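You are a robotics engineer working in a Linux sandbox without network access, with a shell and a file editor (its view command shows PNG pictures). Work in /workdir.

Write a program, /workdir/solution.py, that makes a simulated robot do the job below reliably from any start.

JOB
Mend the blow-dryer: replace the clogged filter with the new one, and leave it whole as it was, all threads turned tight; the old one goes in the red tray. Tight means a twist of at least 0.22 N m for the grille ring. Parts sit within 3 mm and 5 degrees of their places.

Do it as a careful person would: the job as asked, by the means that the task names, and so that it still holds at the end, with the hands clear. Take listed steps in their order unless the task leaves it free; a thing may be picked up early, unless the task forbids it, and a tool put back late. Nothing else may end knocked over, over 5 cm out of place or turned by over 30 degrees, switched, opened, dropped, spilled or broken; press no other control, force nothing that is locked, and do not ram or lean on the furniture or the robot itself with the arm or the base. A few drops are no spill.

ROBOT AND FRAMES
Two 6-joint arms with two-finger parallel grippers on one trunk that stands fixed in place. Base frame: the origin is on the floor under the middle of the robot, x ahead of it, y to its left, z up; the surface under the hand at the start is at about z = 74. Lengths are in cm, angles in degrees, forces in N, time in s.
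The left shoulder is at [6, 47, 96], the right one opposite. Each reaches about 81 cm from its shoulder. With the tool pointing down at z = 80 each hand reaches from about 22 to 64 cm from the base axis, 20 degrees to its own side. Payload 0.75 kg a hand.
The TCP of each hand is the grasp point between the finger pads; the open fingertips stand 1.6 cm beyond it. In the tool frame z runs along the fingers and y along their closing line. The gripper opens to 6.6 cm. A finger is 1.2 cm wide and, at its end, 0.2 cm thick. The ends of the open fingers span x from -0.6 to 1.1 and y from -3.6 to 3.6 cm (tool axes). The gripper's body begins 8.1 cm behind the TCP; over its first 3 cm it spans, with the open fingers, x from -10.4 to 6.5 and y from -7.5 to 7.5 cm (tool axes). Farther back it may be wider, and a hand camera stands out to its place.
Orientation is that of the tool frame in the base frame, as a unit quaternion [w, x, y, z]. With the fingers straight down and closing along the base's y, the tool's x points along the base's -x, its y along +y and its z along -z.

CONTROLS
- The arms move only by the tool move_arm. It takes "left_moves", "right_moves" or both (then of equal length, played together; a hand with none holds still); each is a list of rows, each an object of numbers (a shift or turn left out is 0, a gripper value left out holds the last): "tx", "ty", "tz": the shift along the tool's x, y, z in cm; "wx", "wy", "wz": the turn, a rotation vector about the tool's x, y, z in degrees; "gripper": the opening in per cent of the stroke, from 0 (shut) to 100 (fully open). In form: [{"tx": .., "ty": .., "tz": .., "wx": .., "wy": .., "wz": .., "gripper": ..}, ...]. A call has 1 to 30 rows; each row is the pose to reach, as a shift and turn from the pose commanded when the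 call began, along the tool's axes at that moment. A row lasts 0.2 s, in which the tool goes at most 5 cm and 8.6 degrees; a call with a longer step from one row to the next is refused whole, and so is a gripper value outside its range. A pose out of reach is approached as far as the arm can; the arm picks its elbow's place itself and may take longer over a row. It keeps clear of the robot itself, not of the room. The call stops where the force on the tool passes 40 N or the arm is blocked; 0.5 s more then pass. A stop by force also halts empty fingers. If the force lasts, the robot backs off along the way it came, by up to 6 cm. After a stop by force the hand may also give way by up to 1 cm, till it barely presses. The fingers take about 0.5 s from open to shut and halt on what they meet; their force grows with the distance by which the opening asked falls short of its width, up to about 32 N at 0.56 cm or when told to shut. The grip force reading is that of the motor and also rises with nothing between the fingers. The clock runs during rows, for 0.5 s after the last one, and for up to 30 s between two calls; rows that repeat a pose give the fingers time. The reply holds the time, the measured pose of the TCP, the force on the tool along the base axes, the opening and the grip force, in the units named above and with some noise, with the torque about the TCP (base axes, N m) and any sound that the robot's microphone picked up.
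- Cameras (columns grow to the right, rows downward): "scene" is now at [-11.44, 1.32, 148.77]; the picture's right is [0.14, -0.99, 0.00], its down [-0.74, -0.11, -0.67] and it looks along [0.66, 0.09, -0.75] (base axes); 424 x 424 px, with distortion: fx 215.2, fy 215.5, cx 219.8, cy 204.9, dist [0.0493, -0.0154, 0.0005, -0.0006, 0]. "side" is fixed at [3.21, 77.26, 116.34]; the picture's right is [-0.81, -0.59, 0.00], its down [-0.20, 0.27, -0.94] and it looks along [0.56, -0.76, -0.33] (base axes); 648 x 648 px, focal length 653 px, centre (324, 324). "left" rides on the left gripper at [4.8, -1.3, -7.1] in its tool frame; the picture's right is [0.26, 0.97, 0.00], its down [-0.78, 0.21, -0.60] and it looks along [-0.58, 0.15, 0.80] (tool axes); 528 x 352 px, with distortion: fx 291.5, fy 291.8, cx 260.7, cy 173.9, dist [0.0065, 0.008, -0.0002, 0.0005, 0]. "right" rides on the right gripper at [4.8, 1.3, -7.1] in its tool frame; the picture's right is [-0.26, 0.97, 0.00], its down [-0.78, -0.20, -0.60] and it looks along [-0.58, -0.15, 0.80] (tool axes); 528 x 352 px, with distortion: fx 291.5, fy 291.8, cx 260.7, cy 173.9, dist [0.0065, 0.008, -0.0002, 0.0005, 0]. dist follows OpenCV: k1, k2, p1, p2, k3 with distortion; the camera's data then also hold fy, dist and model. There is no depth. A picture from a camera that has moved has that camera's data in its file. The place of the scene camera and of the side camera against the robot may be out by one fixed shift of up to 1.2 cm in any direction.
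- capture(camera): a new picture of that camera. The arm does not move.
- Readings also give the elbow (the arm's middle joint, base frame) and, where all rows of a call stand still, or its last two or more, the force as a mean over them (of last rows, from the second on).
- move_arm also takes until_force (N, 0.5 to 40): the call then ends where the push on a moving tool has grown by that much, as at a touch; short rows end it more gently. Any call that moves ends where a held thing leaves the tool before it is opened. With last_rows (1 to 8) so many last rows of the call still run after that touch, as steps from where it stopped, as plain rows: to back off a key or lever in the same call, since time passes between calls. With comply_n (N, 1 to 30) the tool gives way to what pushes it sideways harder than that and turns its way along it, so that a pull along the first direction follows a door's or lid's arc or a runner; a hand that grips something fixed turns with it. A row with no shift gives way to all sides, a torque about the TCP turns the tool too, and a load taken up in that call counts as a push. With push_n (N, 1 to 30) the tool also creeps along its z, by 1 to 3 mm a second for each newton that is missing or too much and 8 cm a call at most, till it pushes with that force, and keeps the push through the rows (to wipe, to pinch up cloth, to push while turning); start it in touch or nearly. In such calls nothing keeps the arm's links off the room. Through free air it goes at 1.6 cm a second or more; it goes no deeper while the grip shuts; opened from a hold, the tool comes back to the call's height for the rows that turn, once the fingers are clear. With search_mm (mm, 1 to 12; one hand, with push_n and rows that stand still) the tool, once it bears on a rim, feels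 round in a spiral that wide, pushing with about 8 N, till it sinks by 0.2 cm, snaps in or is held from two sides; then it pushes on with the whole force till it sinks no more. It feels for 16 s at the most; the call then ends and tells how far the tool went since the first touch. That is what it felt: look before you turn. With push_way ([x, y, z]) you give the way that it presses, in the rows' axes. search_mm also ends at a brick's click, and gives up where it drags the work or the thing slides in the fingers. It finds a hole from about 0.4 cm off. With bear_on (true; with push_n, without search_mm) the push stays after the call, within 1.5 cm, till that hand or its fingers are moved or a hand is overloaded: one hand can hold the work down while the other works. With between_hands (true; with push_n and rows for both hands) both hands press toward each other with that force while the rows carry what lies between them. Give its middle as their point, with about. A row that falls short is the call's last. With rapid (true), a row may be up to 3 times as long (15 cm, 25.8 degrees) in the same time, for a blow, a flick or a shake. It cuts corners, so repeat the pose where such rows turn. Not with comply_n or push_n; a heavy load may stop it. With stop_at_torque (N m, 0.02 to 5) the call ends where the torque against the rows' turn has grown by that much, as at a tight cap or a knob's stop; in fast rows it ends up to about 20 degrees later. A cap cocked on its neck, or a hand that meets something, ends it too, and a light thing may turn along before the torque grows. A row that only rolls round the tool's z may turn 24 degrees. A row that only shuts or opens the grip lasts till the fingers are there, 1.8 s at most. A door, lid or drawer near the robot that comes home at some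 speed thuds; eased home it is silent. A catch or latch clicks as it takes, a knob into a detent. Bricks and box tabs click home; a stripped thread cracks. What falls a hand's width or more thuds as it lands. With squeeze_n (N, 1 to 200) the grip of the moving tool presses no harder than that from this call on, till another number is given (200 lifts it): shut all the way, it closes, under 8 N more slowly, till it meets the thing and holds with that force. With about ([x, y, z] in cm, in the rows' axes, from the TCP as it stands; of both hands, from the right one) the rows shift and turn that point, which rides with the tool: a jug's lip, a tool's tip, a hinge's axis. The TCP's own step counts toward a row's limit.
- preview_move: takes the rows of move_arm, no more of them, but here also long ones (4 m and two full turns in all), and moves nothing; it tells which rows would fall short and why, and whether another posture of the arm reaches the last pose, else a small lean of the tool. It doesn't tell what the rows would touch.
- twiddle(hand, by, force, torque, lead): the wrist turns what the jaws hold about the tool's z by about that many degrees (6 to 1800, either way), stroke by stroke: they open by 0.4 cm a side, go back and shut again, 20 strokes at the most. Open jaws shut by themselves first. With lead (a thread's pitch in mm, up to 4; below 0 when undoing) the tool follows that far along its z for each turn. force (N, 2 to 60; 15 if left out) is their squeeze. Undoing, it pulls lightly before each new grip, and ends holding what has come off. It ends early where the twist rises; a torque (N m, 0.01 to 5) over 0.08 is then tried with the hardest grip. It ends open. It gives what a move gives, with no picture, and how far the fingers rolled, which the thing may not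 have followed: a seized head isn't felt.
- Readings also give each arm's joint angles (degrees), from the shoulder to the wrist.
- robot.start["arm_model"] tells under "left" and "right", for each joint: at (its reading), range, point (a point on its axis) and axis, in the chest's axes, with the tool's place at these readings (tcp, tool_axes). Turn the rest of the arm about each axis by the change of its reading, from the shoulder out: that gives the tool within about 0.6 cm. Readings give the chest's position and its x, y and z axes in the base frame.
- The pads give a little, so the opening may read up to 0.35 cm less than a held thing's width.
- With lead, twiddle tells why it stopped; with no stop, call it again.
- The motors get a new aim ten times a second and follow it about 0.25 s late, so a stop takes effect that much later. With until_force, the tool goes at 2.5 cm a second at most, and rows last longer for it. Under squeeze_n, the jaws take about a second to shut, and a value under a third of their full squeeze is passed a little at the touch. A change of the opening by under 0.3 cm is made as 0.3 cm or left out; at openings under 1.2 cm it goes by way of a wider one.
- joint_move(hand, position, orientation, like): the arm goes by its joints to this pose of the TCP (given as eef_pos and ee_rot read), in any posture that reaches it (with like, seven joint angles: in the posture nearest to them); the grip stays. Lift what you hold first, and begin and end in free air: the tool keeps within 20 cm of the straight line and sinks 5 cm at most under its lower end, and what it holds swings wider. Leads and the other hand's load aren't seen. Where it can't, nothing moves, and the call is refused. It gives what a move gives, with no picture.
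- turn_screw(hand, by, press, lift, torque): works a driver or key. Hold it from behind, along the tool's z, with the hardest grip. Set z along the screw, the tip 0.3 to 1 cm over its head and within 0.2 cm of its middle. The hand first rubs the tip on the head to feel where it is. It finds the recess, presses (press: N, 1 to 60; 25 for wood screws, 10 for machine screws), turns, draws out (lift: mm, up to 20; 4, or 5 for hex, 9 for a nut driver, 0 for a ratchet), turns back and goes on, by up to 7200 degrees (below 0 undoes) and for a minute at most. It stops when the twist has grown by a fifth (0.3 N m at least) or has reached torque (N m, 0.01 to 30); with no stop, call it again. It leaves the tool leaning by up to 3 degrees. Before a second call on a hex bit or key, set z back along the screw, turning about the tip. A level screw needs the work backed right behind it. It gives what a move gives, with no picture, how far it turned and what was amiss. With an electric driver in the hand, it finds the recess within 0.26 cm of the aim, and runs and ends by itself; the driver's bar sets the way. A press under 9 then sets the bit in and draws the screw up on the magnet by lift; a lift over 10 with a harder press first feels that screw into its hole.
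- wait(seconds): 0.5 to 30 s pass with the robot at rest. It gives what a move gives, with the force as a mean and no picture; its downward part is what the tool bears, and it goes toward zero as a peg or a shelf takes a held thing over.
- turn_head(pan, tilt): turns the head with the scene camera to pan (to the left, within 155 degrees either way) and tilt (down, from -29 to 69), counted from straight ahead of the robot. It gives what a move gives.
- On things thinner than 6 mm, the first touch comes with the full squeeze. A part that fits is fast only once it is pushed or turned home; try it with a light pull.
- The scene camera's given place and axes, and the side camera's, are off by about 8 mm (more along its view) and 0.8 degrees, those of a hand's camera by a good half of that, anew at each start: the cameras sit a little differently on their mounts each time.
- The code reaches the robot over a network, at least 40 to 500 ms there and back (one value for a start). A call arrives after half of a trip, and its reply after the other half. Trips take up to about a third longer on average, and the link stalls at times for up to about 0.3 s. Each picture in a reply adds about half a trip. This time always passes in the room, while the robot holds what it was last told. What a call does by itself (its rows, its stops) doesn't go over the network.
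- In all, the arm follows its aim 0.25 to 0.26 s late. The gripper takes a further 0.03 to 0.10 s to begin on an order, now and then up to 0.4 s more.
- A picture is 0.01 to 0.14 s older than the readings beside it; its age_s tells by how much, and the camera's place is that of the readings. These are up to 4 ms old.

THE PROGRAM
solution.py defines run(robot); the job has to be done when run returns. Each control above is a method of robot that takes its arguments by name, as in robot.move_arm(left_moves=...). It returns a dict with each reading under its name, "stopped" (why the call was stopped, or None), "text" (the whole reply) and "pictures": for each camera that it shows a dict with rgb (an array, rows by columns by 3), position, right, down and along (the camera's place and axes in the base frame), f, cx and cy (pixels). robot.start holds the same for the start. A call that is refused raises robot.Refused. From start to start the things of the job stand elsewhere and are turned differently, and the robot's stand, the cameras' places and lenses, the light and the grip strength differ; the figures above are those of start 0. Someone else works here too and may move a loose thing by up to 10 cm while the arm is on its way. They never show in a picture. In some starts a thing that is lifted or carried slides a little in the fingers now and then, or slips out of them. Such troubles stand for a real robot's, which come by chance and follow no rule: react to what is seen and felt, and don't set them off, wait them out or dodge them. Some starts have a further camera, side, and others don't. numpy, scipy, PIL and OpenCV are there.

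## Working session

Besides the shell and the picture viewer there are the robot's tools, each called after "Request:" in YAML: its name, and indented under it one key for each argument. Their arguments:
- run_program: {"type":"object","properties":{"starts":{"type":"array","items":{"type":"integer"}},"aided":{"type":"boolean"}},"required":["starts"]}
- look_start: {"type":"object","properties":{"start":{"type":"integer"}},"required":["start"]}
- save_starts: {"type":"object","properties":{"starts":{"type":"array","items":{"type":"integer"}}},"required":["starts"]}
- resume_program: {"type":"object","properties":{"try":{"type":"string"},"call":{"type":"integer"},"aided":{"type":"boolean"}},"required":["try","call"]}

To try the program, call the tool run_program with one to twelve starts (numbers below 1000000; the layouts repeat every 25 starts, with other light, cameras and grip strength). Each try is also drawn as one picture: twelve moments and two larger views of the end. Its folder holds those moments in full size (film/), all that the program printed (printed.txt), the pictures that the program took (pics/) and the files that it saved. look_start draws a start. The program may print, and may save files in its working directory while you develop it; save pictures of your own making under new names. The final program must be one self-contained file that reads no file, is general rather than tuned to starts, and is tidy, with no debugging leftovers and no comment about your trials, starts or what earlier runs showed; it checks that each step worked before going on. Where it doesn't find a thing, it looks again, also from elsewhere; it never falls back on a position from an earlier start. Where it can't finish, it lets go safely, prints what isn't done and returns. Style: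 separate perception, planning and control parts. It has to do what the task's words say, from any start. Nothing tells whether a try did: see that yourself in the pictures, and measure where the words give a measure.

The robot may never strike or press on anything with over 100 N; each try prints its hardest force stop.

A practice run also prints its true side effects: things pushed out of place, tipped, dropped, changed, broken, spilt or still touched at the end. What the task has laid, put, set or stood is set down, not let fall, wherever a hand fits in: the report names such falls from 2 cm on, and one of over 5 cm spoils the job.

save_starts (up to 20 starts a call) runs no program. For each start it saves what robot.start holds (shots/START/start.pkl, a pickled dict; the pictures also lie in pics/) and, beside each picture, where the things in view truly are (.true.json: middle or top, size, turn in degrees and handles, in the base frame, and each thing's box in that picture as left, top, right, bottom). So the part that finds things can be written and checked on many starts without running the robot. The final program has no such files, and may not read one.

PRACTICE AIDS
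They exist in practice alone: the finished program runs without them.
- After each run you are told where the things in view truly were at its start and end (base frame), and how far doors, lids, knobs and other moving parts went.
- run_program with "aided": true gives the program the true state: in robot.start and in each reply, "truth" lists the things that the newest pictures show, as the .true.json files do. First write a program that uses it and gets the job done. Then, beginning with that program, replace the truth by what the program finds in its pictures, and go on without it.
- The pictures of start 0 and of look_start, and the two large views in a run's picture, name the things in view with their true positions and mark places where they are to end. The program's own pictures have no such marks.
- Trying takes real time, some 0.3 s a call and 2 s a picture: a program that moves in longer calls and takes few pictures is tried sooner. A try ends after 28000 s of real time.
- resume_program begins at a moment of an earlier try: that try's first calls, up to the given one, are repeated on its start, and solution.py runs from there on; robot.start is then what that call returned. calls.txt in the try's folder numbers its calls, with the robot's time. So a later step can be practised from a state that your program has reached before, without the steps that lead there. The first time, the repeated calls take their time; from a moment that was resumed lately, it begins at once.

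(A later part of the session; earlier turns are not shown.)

```bash
cd /workdir && ls src && wc -l src/* && cat mk.sh && cat src/6_job.py
```

```text
1_geometry.py
2_models.py
3_perception.py
4_planning.py
5_control.py
6_job.py
9_dev.py
9_exp.py
   82 src/1_geometry.py
  144 src/2_models.py
  388 src/3_perception.py
  254 src/4_planning.py
  235 src/5_control.py
  531 src/6_job.py
   57 src/9_dev.py
   14 src/9_exp.py
 1705 total
#!/bin/sh
cd /workdir; if [ "$1" = final ]; then cat src/[1-8]_*.py | grep -v '^ *note(' | sed -e :a -e '/^\n*$/{$d;N;ba' -e '}' > solution.py; else cat src/[1-9]_*.py > solution.py; [ -n "$2" ] && sed -i "s/^RESUME=None/RESUME=('$1',$2)/" solution.py; fi; python -m py_compile solution.py; wc -l solution.py
class Workshop:
    """The two hands, what they know of the table, and how they find, take and put down parts."""
    GRASP_YAWS = (0, 0, 0, 60, -60, 90)     # a grasp that keeps failing is made from other sides
    VIEW_YAWS = (0, 100, -100)              # and so is a look at the neck

    def __init__(self, robot):
        self.robot = robot
        self.hands = Hand(robot, 'left'), Hand(robot, 'right')
        self.dryer = None                           # the dryer's pose
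        self.fitter = None                          # the hand that works on the dryer
        self.places = {}                            # where each part is taken to be
        self.low = np.zeros(GRID.shape[:2], bool)   # where nothing tall stands
        self.view = None                            # the newest picture, from above
        self.yaws = cycle(self.GRASP_YAWS)

    # ---- moving about

    def other(self, hand):
        return next(each for each in self.hands if each is not hand)

    def nearest_hand(self, place):
        return min(self.hands, key=lambda hand: apart(place, hand.arm.shoulder))

    def around(self, hand):
        return Surroundings(self.low, self.dryer, hand.arm)

    @staticmethod
    def cruise(hand, goal):
        """Rise over all that stands on the table, then go to a high pose."""
        hand.move(frame(max(0, CRUISE_HEIGHT - hand.tool[2, 3]) * UP) @ hand.tool, goal)

    def stand_by(self, hand):
        goal = tool_over(hand.arm.shoulder[:2] * [1, .8] + [26, 0], TABLE + 28)
        if norm((goal - hand.tool)[:3, 3]) > 5:
            self.cruise(hand, goal)

    def go(self, hand, goal):
        if goal is None:
            raise Setback('there is no room for the hand')
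        self.stand_by(self.other(hand))
        hand.move(*route(hand.tool, goal, self.dryer))

    @contextmanager
    def attempt(self):
        """After a setback, take empty fingers away from where it happened, and go on."""
        try:
            yield
        except Setback as setback:
            print(f'Setback: {setback}.')
            note('SETBACK', setback)
            for hand in self.hands:
                if not hand.part and hand.tool[2, 3] < CRUISE_HEIGHT - 2:
                    with suppress(Setback):
                        hand.back_off(4)

    def on_neck(self, height):
        return self.dryer @ frame(height * UP)

    def at_neck(self, place):
        return apart(place, self.dryer[:3, 3]) < 4.5

    # ---- looking

    def look(self, hand=None):
        """A picture of a hand's camera, or else of the scene camera."""
        picture = hand.look() if hand else capture(self.robot, 'scene')
        self.view = TopView(picture)
        near = apart(GRID, picture.pose[:3, 3]) < 1.5 * (picture.pose[2, 3] - TABLE)
        self.low |= near & self.view.seen & (self.view.mat | self.view.red)
        return picture

    def track_dryer(self, picture, shape, spread=DRYER_SWAY):
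        fit = locate(picture, shape, self.dryer, spread)
        if fit.score > GOOD_FIT:
            self.dryer = fit.pose
        return fit.score > GOOD_FIT

    def see_held(self, hand, refit=True):
        """A picture without what the hand holds; measures how that sits in the fingers."""
        picture = self.look(hand)
        if refit:
            fit = locate_held(picture, hand.part, hand.tool, hand.in_tool)
            if fit.score > GOOD_FIT:
                hand.in_tool = inv(hand.tool) @ fit.pose
        picture.hide(hand.part.points, hand.held, 3)
        self.view = TopView(picture)
        return picture

    def see(self, hand, part, place):
        """The part's pose if the hand's camera shows it in the dryer or on the table."""
        picture = self.look(hand)
        if self.at_neck(place):
            if part.sunk:
                self.track_dryer(picture, OPEN_DRYER, DRYER_SHIFT)
            fit = locate_on_neck(picture, part, self.dryer)
            if fit.score > GOOD_FIT:
                if not part.sunk:
                    picture.hide(part.points, fit.pose, 3)
                    self.track_dryer(picture, OPEN_DRYER, DRYER_SHIFT)
                return fit.pose
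        spots = [spot for spot in spot_part(picture, part, place, .3) if apart(spot, place) < 14]
        fit = best_fit((locate_lying(picture, part, spot) for spot in spots + [place]), CLEAR_FIT)
        if fit.score < GOOD_FIT or self.at_neck(fit.pose[:3, 3]):
            return None
        return hand.level(fit.pose, 1) if tilt(fit.pose) < 9 else fit.pose

    def hand_for(self, place, preferred):
        if self.at_neck(place):
            return self.fitter
        return preferred if preferred.arm.leeway(place) > 0 else self.nearest_hand(place)

    def survey(self):
        """Pictures of the table from ever more sides."""
        for hand in self.hands:
            self.stand_by(hand)
        yield self.look()
        for hand in self.hands:
            for goal in lookouts(hand.arm):
                self.stand_by(self.other(hand))
                self.cruise(hand, goal)
                yield self.look(hand)

    def spots(self, part, near):
        """Places within reach where the pictures of a survey show something like the part."""
        for picture in self.survey():
            for spot in spot_part(picture, part, near, .35):
                if any(hand.arm.leeway(spot) > -5 for hand in self.hands):
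                    yield spot

    def find(self, part, preferred):
        """Look where the part should be, then all over; gives the hand for it and its pose."""
        neck, yaws = self.dryer[:3, 3], cycle(self.VIEW_YAWS)
        last = self.places.get(part, neck)
        for place in chain([last], self.spots(part, last), [neck] * 3, self.spots(part, last)):
            hand = self.hand_for(place, preferred)
            if self.at_neck(place):
                view = tool_over(self.dryer[:3, 3], CRUISE_HEIGHT - 1, next(yaws))
                slack = 2 if angle_between(view[:3, 0], hand.tool[:3, 0]) < 25 else 0
            else:
                view, slack = self.around(hand).view(place), 4
            if view is None:
                continue
            if norm((view - hand.tool)[:3, 3]) > slack:
                self.go(hand, view)
            hand.open()
            pose = self.see(hand, part, place)
            if pose is not None:
                self.places[part] = pose[:3, 3]
                return self.hand_for(pose[:3, 3], preferred), pose
        raise Unfinished(f'the {part.name} is nowhere to be seen')

    # ---- taking and putting down

    def grasp(self, hand, part, pose):
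        """Close in on a part, looking anew at each stage, and take it."""
        band = part.grip if tilt(pose) < 60 else part.girth
        grasp = self.around(hand).grasp(band, pose, next(self.yaws))
        if grasp is None:
            del self.places[part]
            raise Setback(f'the hand cannot get at the {part.name}')
        self.go(hand, backed(grasp, 2.7))
        hand.open(band.width + 1.9)
        for gaps, slack in (((1.5, 0), 1.5), ((0,), .7)):
            seen = self.see(hand, part, pose[:3, 3])
            shift = np.inf if seen is None else transform(seen - pose, band.height * UP)
            if norm(shift) > slack or angle_between(seen[:3, 2], pose[:3, 2]) > 25:
                self.places[part] = (pose if seen is None else seen)[:3, 3]
                raise Setback(f'the {part.name} was not where it had been seen')
            grasp, pose = frame(shift) @ grasp, seen
            for gap in gaps:
                if norm((backed(grasp, gap) - hand.tool)[:3, 3] / [.2, .2, .4]) > 1:
                    hand.settle(backed(grasp, gap))
        hand.take(part, band, pose)
        self.yaws = cycle(self.GRASP_YAWS)

    def pick_up(self, hand, part, pose):
        self.grasp(hand, part, pose)
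        hand.move(frame(3 * UP) @ hand.tool, step=.6)
        self.see_held(hand)

    def set_down(self, hand, goal):
        """Lower what the hand holds until it bears on the table, and leave it there."""
        hand.move(frame(1.2 * UP) @ goal, step=1.2)
        hand.feel_down(goal, beyond=1.5)
        if hand.tool[2, 3] > goal[2, 3] + 1.4:
            hand.move(frame(5 * UP) @ hand.tool)
            raise Setback(f'something lies under the {hand.part.name}')
        hand.release()
        hand.back_off(6)

    def hover(self, hand, place, floor=0.):
        """Bring what the hand holds over a place; gives the pose for putting it down there."""
        for _ in range(3):
            goal = self.around(hand).put_down(hand.part, hand.in_tool, place, floor)
            self.go(hand, None if goal is None else frame(4.5 * UP) @ goal)
            resting = goal @ hand.in_tool
            self.see_held(hand)
            if tilt(inv(resting) @ goal @ hand.in_tool) < 6:
                return holding_pose(goal, hand.in_tool, resting)
        raise Setback(f'the {hand.part.name} keeps sliding in the fingers')

    def set_aside(self, hand, taker):
        """Put what the hand holds on a bare place from which the taker can fetch it."""
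        self.look()
        place = free_place(hand.part, self.view.room(), self.dryer, hand.arm, taker.arm)
        if place is None:
            self.stand_by(hand)
            raise Setback('there is no bare place on the table')
        goal = self.hover(hand, place)
        if self.view.share_at(self.view.mat, place, 0, hand.part.radius + 1.7) < .8:
            raise Setback('something lies where the part was to go')
        self.set_down(hand, goal)

    def bring(self, part, hand, arrived, put):
        """Fetch a part into a hand and put it, until it is seen to have arrived."""
        for _ in range(16):
            holder = next((each for each in self.hands if each.part), None)
            with self.attempt():
                if holder is None:
                    holder, pose = self.find(part, hand)
                    if arrived(pose):
                        return
                    self.pick_up(holder, part, pose)
                if holder is hand and held_well(part, hand.in_tool):
                    put()
                else:
                    self.set_aside(holder, hand)
            if holder and holder.left_at is not None:
                self.places[part], holder.left_at = holder.left_at, None
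        raise Unfinished(f'the {part.name} did not get to its place')


# ======================================================================================
# The job
# ======================================================================================

# In N m as read, with the wrist's friction: the twist that counts as tight, and the one aimed at.
TIGHT_TWIST, AIMED_TWIST = .35, .5
# A part is twisted in only this near the neck; higher up, the ring would jam on the grille's top.
TWIST_HEIGHT = .58


class Repair(Workshop):
    """The steps of the repair."""

    def __init__(self, robot):
        super().__init__(robot)
        self.home = None        # the dryer's pose as it was found
        self.tray = None        # where the tray is taken to be
        self.ring_turns = 0.    # by which the ring is undone
        self.aim = np.zeros(3)  # how far off the dryer's axis the held part has to go

    # ---- the dryer

    def find_dryer(self):
        """Spot the dryer from afar, then fit its shape from above with the nearer hand's camera."""
        shape = whole_dryer(RING_HOME) + CRADLE
        for picture in self.survey():
            rough = spot_dryer(picture)
            note('rough', rough.score, rough.pose)
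            if rough.score < .4:
                continue
            self.dryer = rough.pose
            hand = self.fitter = self.nearest_hand(self.dryer[:3, 3])
            for place in spot_part(picture, NEW_FILTER, self.dryer[:3, 3])[:1]:
                self.places[NEW_FILTER] = place
            for short, rise, spread, weight in ((5, 3, DRYER_SEARCH, 10), (3, 0, DRYER_SHIFT, 50)):
                self.go(hand, tool_over(self.dryer[:2, 3] - [short, 0], CRUISE_HEIGHT + rise))
                if not self.track_dryer(self.look(hand), shape, spread):
                    break
                self.dryer = hand.level(self.dryer, weight)
            else:
                return
        raise Unfinished('the dryer is nowhere to be seen')

    def seated(self, part, pose):
        offset = inv(self.on_neck(part.seat)) @ pose
        note('seated?', offset)
        return norm(offset[:2, 3]) < .35 and -.9 < offset[2, 3] < .4 and tilt(offset) < 6

    def looks_whole(self, ring_height):
        """Whether the ring is seen at that height on the neck, with the grille's top in it."""
        picture = self.look(self.fitter)
        return (self.track_dryer(picture, whole_dryer(ring_height), DRYER_SHIFT)
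                and grille_shows(picture, self.dryer))

    def over_aim(self, height):
        return self.dryer @ frame(self.aim + height * UP)

    @property
    def offset(self):
        """The pose of the held part against its aim."""
        return inv(self.over_aim(0)) @ self.fitter.held

    def watch(self, refit=True):
        """Measure the held part and its aim anew: the neck, or for the ring the grille's top."""
        hand = self.fitter
        picture = self.see_held(hand, refit)
        self.track_dryer(picture, COVERED_DRYER if hand.part is RING else OPEN_DRYER)
        if hand.part is RING and (inv(self.dryer) @ hand.held)[2, 3] > RING.entry + .35:
            fit = locate_through_ring(picture, hand.held, self.dryer)
            if fit.score > CLEAR_FIT:
                self.aim[:2] = (inv(self.dryer) @ fit.pose)[:2, 3]
        note('rel', self.offset, 'aim', self.aim, hand.in_tool)

    def let_go_at_neck(self):
        self.fitter.release()
        self.fitter.back_off(3.7)

    # ---- the thread

    @property
    def ring_height(self):
        return RING_HOME + THREAD_PITCH * np.clip(self.ring_turns, 0, THREAD_TURNS)

    def grip_ring(self, roll):
        """Take the ring in line with its thread, with the wrist rolled about that far."""
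        hand = self.fitter

        def grasp():
            yaw = roll + hand.arm.bearing(self.dryer[:3, 3])
            axes = rotation(swing(UP, self.dryer[:3, 2])) @ tool_axes(yaw)
            return grip_pose(RING.grip, self.on_neck(self.ring_height), axes)

        hand.open()
        for _ in range(4):
            hand.move(backed(grasp(), 2.7))
            if self.track_dryer(self.look(hand), whole_dryer(self.ring_height), DRYER_SHIFT):
                self.home = self.dryer if self.home is None else self.home
                hand.settle(backed(grasp(), 1.4), .17)
                hand.settle(grasp())
                hand.take(RING, RING.grip, self.on_neck(self.ring_height))
                return
            roll *= .8
        raise Setback('the ring is not seen clearly on the dryer')

    def turn_ring(self, roll, step, **options):
        """Turn the held ring until the wrist is rolled that far; tells whether it was stopped."""
        before = self.fitter.joints[ROLL]
        angle = roll - before
        stopped = self.fitter.turn(angle, THREAD_PITCH * angle / 360 * UP, step, **options)
        self.ring_turns += (self.fitter.joints[ROLL] - before) / 360
        return stopped

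    def end_stroke(self):
        """Let go of the ring; a dryer that was dragged aside in its cradle is eased back first."""
        hand = self.fitter
        note('off home', hand.held[:3, 3] - self.home[:3, 3])
        if apart(hand.held[:3, 3], self.home[:3, 3]) > .5:
            self.dryer = frame((self.dryer - self.home)[2, 3] * UP) @ self.home
            goal = frame((hand.held - self.home)[2, 3] * UP) @ self.home
            hand.move(hand.holding(goal), step=.2)
        self.let_go_at_neck()

    def lift_ring(self):
        """Lift the held ring off, unless a short lift shows that the dryer comes along."""
        hand, resting, dryer = self.fitter, self.fitter.tool, self.dryer
        hand.settle(backed(resting, 1.4))
        seen = self.track_dryer(self.see_held(hand), COVERED_DRYER)
        note('lift test', seen, inv(self.dryer) @ hand.held)
        if seen and (inv(self.dryer) @ hand.held)[2, 3] > RING.seat + .85:
            hand.move(backed(resting, 3), step=.6)
            return True
        hand.settle(resting)
        self.dryer = dryer
        return False

    def unscrew_ring(self):
        self.ring_turns = max(self.ring_turns, 0)
        for _ in range(8):
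            self.grip_ring(-ROLL_LIMIT)
            self.turn_ring(ROLL_LIMIT, step=7.5)
            if self.ring_turns > THREAD_TURNS + .5 and self.lift_ring():
                return
            self.end_stroke()
        raise Unfinished('the ring does not come off')

    def tighten_stroke(self):
        """Turn the ring on by one stroke of the wrist; tells whether it is tight then."""
        hand = self.fitter
        self.grip_ring(ROLL_LIMIT)
        hand.feel_down(hand.tool, beyond=.4)
        if self.turn_ring(-ROLL_LIMIT + 15, step=6, stop_at_torque=.15):
            for _ in range(10):
                self.turn_ring(hand.joints[ROLL] - 2, step=6)
                if hand.twist > AIMED_TWIST:
                    break
        tight = hand.twist > TIGHT_TWIST
        note('turns', self.ring_turns, 'twist', hand.twist)
        self.end_stroke()
        return tight

    def tighten_ring(self):
        """Screw the ring on; tells whether it ran down its whole thread and is tight and home."""
        self.ring_turns = THREAD_TURNS
        for _ in range(7):
            with self.attempt():
                if self.tighten_stroke():
                    return self.ring_turns < .5 and self.looks_whole(RING_HOME)
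                continue
            if not self.seated(RING, self.find(RING, self.fitter)[1]):
                break
        return False

    # ---- the parts

    def pick_up(self, hand, part, pose):
        """Take a part and lift it; a ring that may have caught the thread is unscrewed first."""
        offset = inv(self.dryer) @ pose
        if part is not RING or not self.at_neck(pose[:3, 3]):
            super().pick_up(hand, part, pose)
        elif tilt(offset) < 12 and offset[2, 3] < .6:
            self.unscrew_ring()
        else:
            self.grasp(hand, RING, pose)
            if not self.lift_ring():
                self.let_go_at_neck()
                self.unscrew_ring()

    def take_off(self, part):
        """Take a part off the dryer and leave it where the hand that needs it next can fetch it."""
        taker = self.nearest_hand(self.tray) if part is OLD_FILTER else self.fitter
        self.bring(part, self.fitter, lambda pose: not self.at_neck(pose[:3, 3]),
                   partial(self.set_aside, self.fitter, taker))

    def twist_in(self):
        """Straighten a held part that sticks at the neck, and twist it toward the middle."""
        hand = self.fitter
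        if tilt(self.offset) > 4:
            hand.move(hand.holding(self.over_aim(self.offset[2, 3])))
        miss = self.dryer[:3, :2] @ self.offset[:2, 3] * [1, 1, 0]
        hand.turn(-22, -min(norm(miss) + .07, .25) * unit(miss), step=6)

    def insert(self):
        """Lower the held part into its seat, and let go once it is seen to be in."""
        hand, part = self.fitter, self.fitter.part
        self.aim = np.zeros(3)
        self.go(hand, fitting_pose(hand.arm, hand.in_tool, self.over_aim(part.entry + 2.2)))
        self.watch()
        for _ in range(5):
            if not held_well(part, hand.in_tool):
                break
            if self.offset[2, 3] + part.face[0] * norm(self.offset[:2, 2]) < TWIST_HEIGHT:
                self.twist_in()
            else:
                hand.settle(hand.holding(self.over_aim(part.entry + .7)), tolerance=.1)
                self.watch()
            hand.feel_down(hand.holding(self.over_aim(part.entry)), part.entry - part.seat + .2)
            self.watch(refit=not part.sunk)
            if self.offset[2, 3] < (part.entry + part.seat) / 2:
                self.let_go_at_neck()
                return
        hand.back_off(2)

    def put_in(self, part):
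        self.bring(part, self.fitter, partial(self.seated, part), self.insert)

    def close_dryer(self):
        """Fit the grille and screw the ring on; if anything is amiss, the ring comes off again."""
        for attempt in range(4):
            if attempt:
                self.take_off(RING)
            self.put_in(GRILLE)
            self.put_in(RING)
            if self.looks_whole(RING.seat) and self.tighten_ring():
                return
        raise Unfinished('the ring does not close down on the grille')

    # ---- the tray

    def find_tray(self):
        for tray in map(spot_tray, self.survey()):
            if tray is not None:
                self.tray = tray
                return
        raise Unfinished('the tray is nowhere to be seen')

    def put_in_tray(self, hand):
        """Put down what the hand holds once its own camera shows the tray's middle under it."""
        for tray in chain([self.tray], map(spot_tray, self.survey())):
            for _ in range(3):
                if tray is None:
                    break
                goal = self.hover(hand, tray, TRAY_FLOOR)
                self.tray, tray = tray, spot_tray(self.view.picture)
                note('tray', self.tray, tray)
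                if tray is not None and apart(tray, self.tray) < 1.3:
                    self.set_down(hand, goal)
                    return
        raise Unfinished('the hand does not find its way over the tray')

    def in_tray(self, pose):
        return self.view.share_at(self.view.red, pose[:3, 3], 2.8, 3.5) > .8

    def discard(self):
        self.find_tray()
        hand = self.nearest_hand(self.tray)
        self.bring(OLD_FILTER, hand, self.in_tray, partial(self.put_in_tray, hand))

    # ---- the whole

    def clear_hands(self):
        """Put down whatever is still held, and take the hands away."""
        for hand, _ in product(sorted(self.hands, key=lambda hand: not hand.part), range(4)):
            with suppress(Setback, Unfinished, self.robot.Refused):
                if hand.part:
                    self.set_aside(hand, hand)
                self.stand_by(hand)

    def do(self):
        steps = [('find the tray', self.find_tray),
                 ('find the dryer', self.find_dryer),
                 ('unscrew the ring', partial(self.take_off, RING)),
                 ('take off the grille', partial(self.take_off, GRILLE)),
                 ('take out the clogged filter', partial(self.take_off, OLD_FILTER)),
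                 ('put in the new filter', partial(self.put_in, NEW_FILTER)),
                 ('fit the grille and tighten the ring', self.close_dryer),
                 ('put the clogged filter in the tray', self.discard)]
        try:
            while steps:
                note('STEP', steps[0][0])
                steps[0][1]()
                del steps[0]
            print('The dryer is mended, and the clogged filter lies in the tray.')
        except (Setback, Unfinished, self.robot.Refused) as trouble:
            print(f'Stopped: {trouble}. Not done: {", ".join(name for name, _ in steps)}.')
        self.clear_hands()


def run(robot):
    Repair(robot).do()
```

```bash
cd /workdir && cat src/1_geometry.py src/2_models.py
```

```text
"""Replace the clogged filter of a blow-dryer and put the old one in the red tray.

Lengths are in cm and angles in degrees; a pose is a 4 x 4 matrix in the base frame.
"""
from contextlib import contextmanager, suppress
from dataclasses import dataclass, replace
from functools import cached_property, partial
from itertools import chain, cycle, islice, product
from operator import attrgetter

import cv2
import numpy as np
from numpy.linalg import inv, norm
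from scipy.ndimage import distance_transform_edt, gaussian_filter1d
from scipy.spatial.transform import Rotation

# ======================================================================================
# Geometry
# ======================================================================================

UP = np.array([0., 0., 1.])
FINGERS_DOWN = np.diag([-1., 1., -1.])


def rotation(vector):
    return cv2.Rodrigues(np.radians(np.asarray(vector, float)))[0]


def rotation_vector(axes):
    return np.degrees(Rotation.from_matrix(axes).as_rotvec())


def frame(position=(0, 0, 0), axes=np.eye(3)):
    pose = np.eye(4)
    pose[:3, :3], pose[:3, 3] = axes, position
    return pose


def transform(pose, points):
    return np.asarray(points) @ pose[:3, :3].T + pose[:3, 3]


def unit(vector):
    return vector / (norm(vector, axis=-1, keepdims=True) + 1e-12)


def angle_between(start, end):
    return np.degrees(np.arctan2(norm(np.cross(start, end)), np.dot(start, end)))


def swing(start, end):
    """The shortest turn from one direction to another, as a rotation vector."""
    return unit(np.cross(start, end)) * angle_between(start, end)


def tilt(pose):
    return angle_between(UP, pose[:3, 2])


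def nudged(pose, change):
    """The pose shifted by change[:3] and turned by change[3:], both in its own axes."""
    return pose @ frame(change[:3], rotation(change[3:]))


def apart(places, place):
    """The distance as seen from above."""
    return norm(np.asarray(places)[..., :2] - np.asarray(place)[..., :2], axis=-1)


def robust_fit(residuals, guess, spread, outlier, noise):
    """Gauss-Newton steps that play down outliers; the values stay within about spread of 0."""
    prior = 1 / np.square(spread)
    for _ in range(3):
        errors = residuals(guess)
        slopes = np.stack([residuals(guess + step) - errors
                           for step in 1e-4 * np.eye(len(guess))], 1) / 1e-4
        weighted = slopes.T / ((1 + (errors / outlier) ** 2) * noise) ** 2
        guess = guess - np.linalg.solve(weighted @ slopes + np.diag(prior),
                                        weighted @ errors + prior * guess)
    return guess


# ======================================================================================
# Shapes of the things and of the gripper
# ======================================================================================

@dataclass(eq=False)
class Solid:
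    """A convex body. A shape is a list of them, the uppermost first."""
    points: np.ndarray
    above: tuple = ()       # closed runs of point numbers that show as edges from above
    below: tuple = ()       # and from below
    outlined: bool = True   # whether the outline shows as an edge


def turned(profile, above=(), below=(), outlined=True, count=96):
    """A body of revolution from (radius, height) pairs; above and below pick those that show."""
    angles = np.linspace(0, 2 * np.pi, count, endpoint=False)
    points = [np.c_[r * np.cos(angles), r * np.sin(angles), np.full(count, z)]
              for r, z in profile]
    loops = (tuple(np.arange(count) + count * k for k in side) for side in (above, below))
    return Solid(np.vstack(points), *loops, outlined)


def block(xs, ys, zs, top_only=False):
    corners = [(xs[i], ys[j], z) for z in zs for i, j in ((0, 0), (1, 0), (1, 1), (0, 1))]
    return Solid(np.array(corners, float), (np.arange(4, 8),) * top_only, outlined=not top_only)


def rounded_bar(half_width, half_height, radius, ys, z):
    angles = (np.arange(48) + .5) * np.pi / 24
    arcs = np.c_[np.cos(angles), np.zeros(48), np.sin(angles)]
    section = radius * arcs + np.sign(arcs) * [half_width - radius, 0, half_height - radius]
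    return Solid(np.vstack([section + [0, y, z] for y in ys]))


def raised(shape, height):
    return [replace(solid, points=solid.points + height * UP) for solid in shape]


@dataclass
class Band:
    """A round band of a part that the fingers can take."""
    width: float
    height: float


@dataclass(eq=False)
class Part:
    """A round part; its origin is the middle of its underside."""
    name: str
    shape: list
    face: tuple     # inner radius, outer radius and height of what shows from above
    shade: tuple    # least and greatest brightness against the mat, as logarithms
    tint: tuple     # and redness
    sure_fit: float     # the score above which a fit of its shape is beyond doubt
    grip: Band      # where it is held for fitting
    girth: Band     # where it is held when it has tumbled over
    rests: tuple    # the tilts other than upright in which it can lie
    seat: float     # its height over the neck's rim where it comes to rest
    entry: float = 0.   # and where its close fit begins

    @property
    def sunk(self):
        """Whether its outline is hidden in the bore once it is seated."""
        return self.seat + self.face[2] < 0

    @property
    def radius(self):
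        return self.face[1]

    @cached_property
    def points(self):
        return np.vstack([solid.points for solid in self.shape])

    def lying(self, place, axes=np.eye(3), floor=0.):
        """Its pose when it touches the table, or a floor that high over it, at a place."""
        points = self.points @ axes.T
        middle = (points.min(0) + points.max(0)) / 2
        return frame([*(place[:2] - middle[:2]), TABLE + floor - points[:, 2].min()], axes)


TABLE = 74.
NECK_HEIGHT = 14.5
RING_HOME = -.8
THREAD_PITCH = .2
THREAD_TURNS = 2.
TRAY_SIZE, TRAY_FLOOR, TRAY_RIM = np.array([11., 14.]), .4, 2.6

FILTER_SHAPE = [turned([(.5, 2.4), (.6, 2.2), (.6, .55)], above=[0]), turned([(2.2, .55)]),
                turned([(2.2, .55), (2.2, 0)])]
OLD_FILTER, NEW_FILTER = (
    Part(name, FILTER_SHAPE, face=(0, 2.2, .5), shade=shade, tint=tint, sure_fit=.65,
         grip=Band(1.1, 1.7), girth=Band(4.3, .3), rests=(132,), seat=-1.3)
    for name, shade, tint in (('clogged filter', (-.9, .05), (.08, .3)),
                              ('new filter', (0., 3.), (-.2, .18))))
GRILLE = Part('grille', [turned([(2., 2.4), (2., .95)]), turned([(2.6, .95), (2.6, .6)]),
                         turned([(2.2, .6), (2.2, 0)])],
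              face=(0, 2.6, .9), shade=(-4., -.5), tint=(-.2, .18), sure_fit=.72,
              grip=Band(3.9, 2.), girth=Band(5.1, .8), rests=(112, 180), seat=-.6)
RING = Part('ring', [turned([(2.93, 1.4), (2.05, 1.4), (3., 1.3), (3., 0), (2.7, 0)],
                            above=[0, 1], below=[1, 3, 4], outlined=False)],
            face=(2.05, 2.95, 1.3), shade=(-4., 3.), tint=(-.2, .24), sure_fit=.78,
            grip=Band(5.9, .9), girth=Band(5.9, .7), rests=(90, 180),
            seat=RING_HOME + THREAD_TURNS * THREAD_PITCH, entry=.7)

# The dryer's origin is the middle of its neck's rim; its handle points along -y.
HOUSING = [turned([(3., -1.2), (3.4, -2.47), (3.4, -5.3), (2.28, -11.)]),
           block((-.58, .58), (-7.0, -5.1), (-2.8, -2.4)),
           rounded_bar(1.36, 1.67, .97, (-2., -14.33), -4.48)]
CRADLE = [block((-2.55, -1.55), (-12.79, -10.86), (-6.3, -3.39), top_only=True),
          block((1.55, 2.55), (-12.79, -10.86), (-6.3, -3.39), top_only=True),
          Solid(block((-2.55, 2.55), (-12.79, -10.86), (-13.76, -6.3)).points, outlined=False),
          block((-3.8, 3.8), (-3.8, 3.8), (-13.76, -11.03), top_only=True),
          block((-4.45, 4.45), (-14.96, 4.94), (-14.5, -13.76))]
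NECK = [turned([(2.65, 0), (2.29, 0), (2.65, -1.2)], above=[0, 1], outlined=False)]
OPEN_DRYER = NECK + HOUSING
COVERED_DRYER = raised(GRILLE.shape[:2], GRILLE.seat) + HOUSING


def whole_dryer(ring_height):
    hat = turned([(2., 1.8), (2., ring_height + 1.4)])
    ring = turned([(2.93, 1.4), (3., 1.3), (3., 0)], above=[0], outlined=False)
    return [hat] + raised([ring], ring_height) + HOUSING


FULL_OPENING = 6.6
# The shut finger on the tool's +y side: its straight edges, then its blade and its knuckle.
FINGER_EDGES = (([1.522, 1.518, -1.5], [.881, .22, 1.6], 14),
                ([.881, -.01, 1.6], [-.096, -.01, 1.6], 6),
                ([-.096, -.01, 1.6], [-1.916, .493, -3.5], 18))
FINGER_BODIES = (
    np.array([[.88, 0, 1.6], [-.1, 0, 1.6], [.88, .22, 1.6], [-2.8, .74, -6], [-2.8, 3, -6],
              [2, .53, -3.8], [2, 2.48, -3.8], [2, .7, -6], [2, 2.5, -6]]),
    np.array([[x, y, z] for y in (.65, 2.4)
              for x, z in ((2, -3.8), (2.9, -4.6), (3.25, -5.3), (3.25, -6.2), (1, -6.2))]))
PAD = np.array([.3, 0, 1.1])    # where the fingers hold a part, in the tool frame
FINGERTIPS = np.array([*product((-.1, .9), (-3.5, 3.5), [1.6])])
# Points on the gripper's rail, cameras, knuckles and wrist, in the tool frame.
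GRIPPER_BODY = np.array([*product((-2.8, 0, 2.8), (-7.5, -4, 4, 7.5), [-8.]),
                         *product((4, 6.5), (-3, 0, 3), [-6.]),
                         *product((-10.8, -7), (-2.6, 0, 2.6), [-10.5]),
                         *product((-2.8, 3.2), (-5.8, 5.8), [-4.]),
                         *product((-4, 4), (-4, 4), (-15., -23.))])
```

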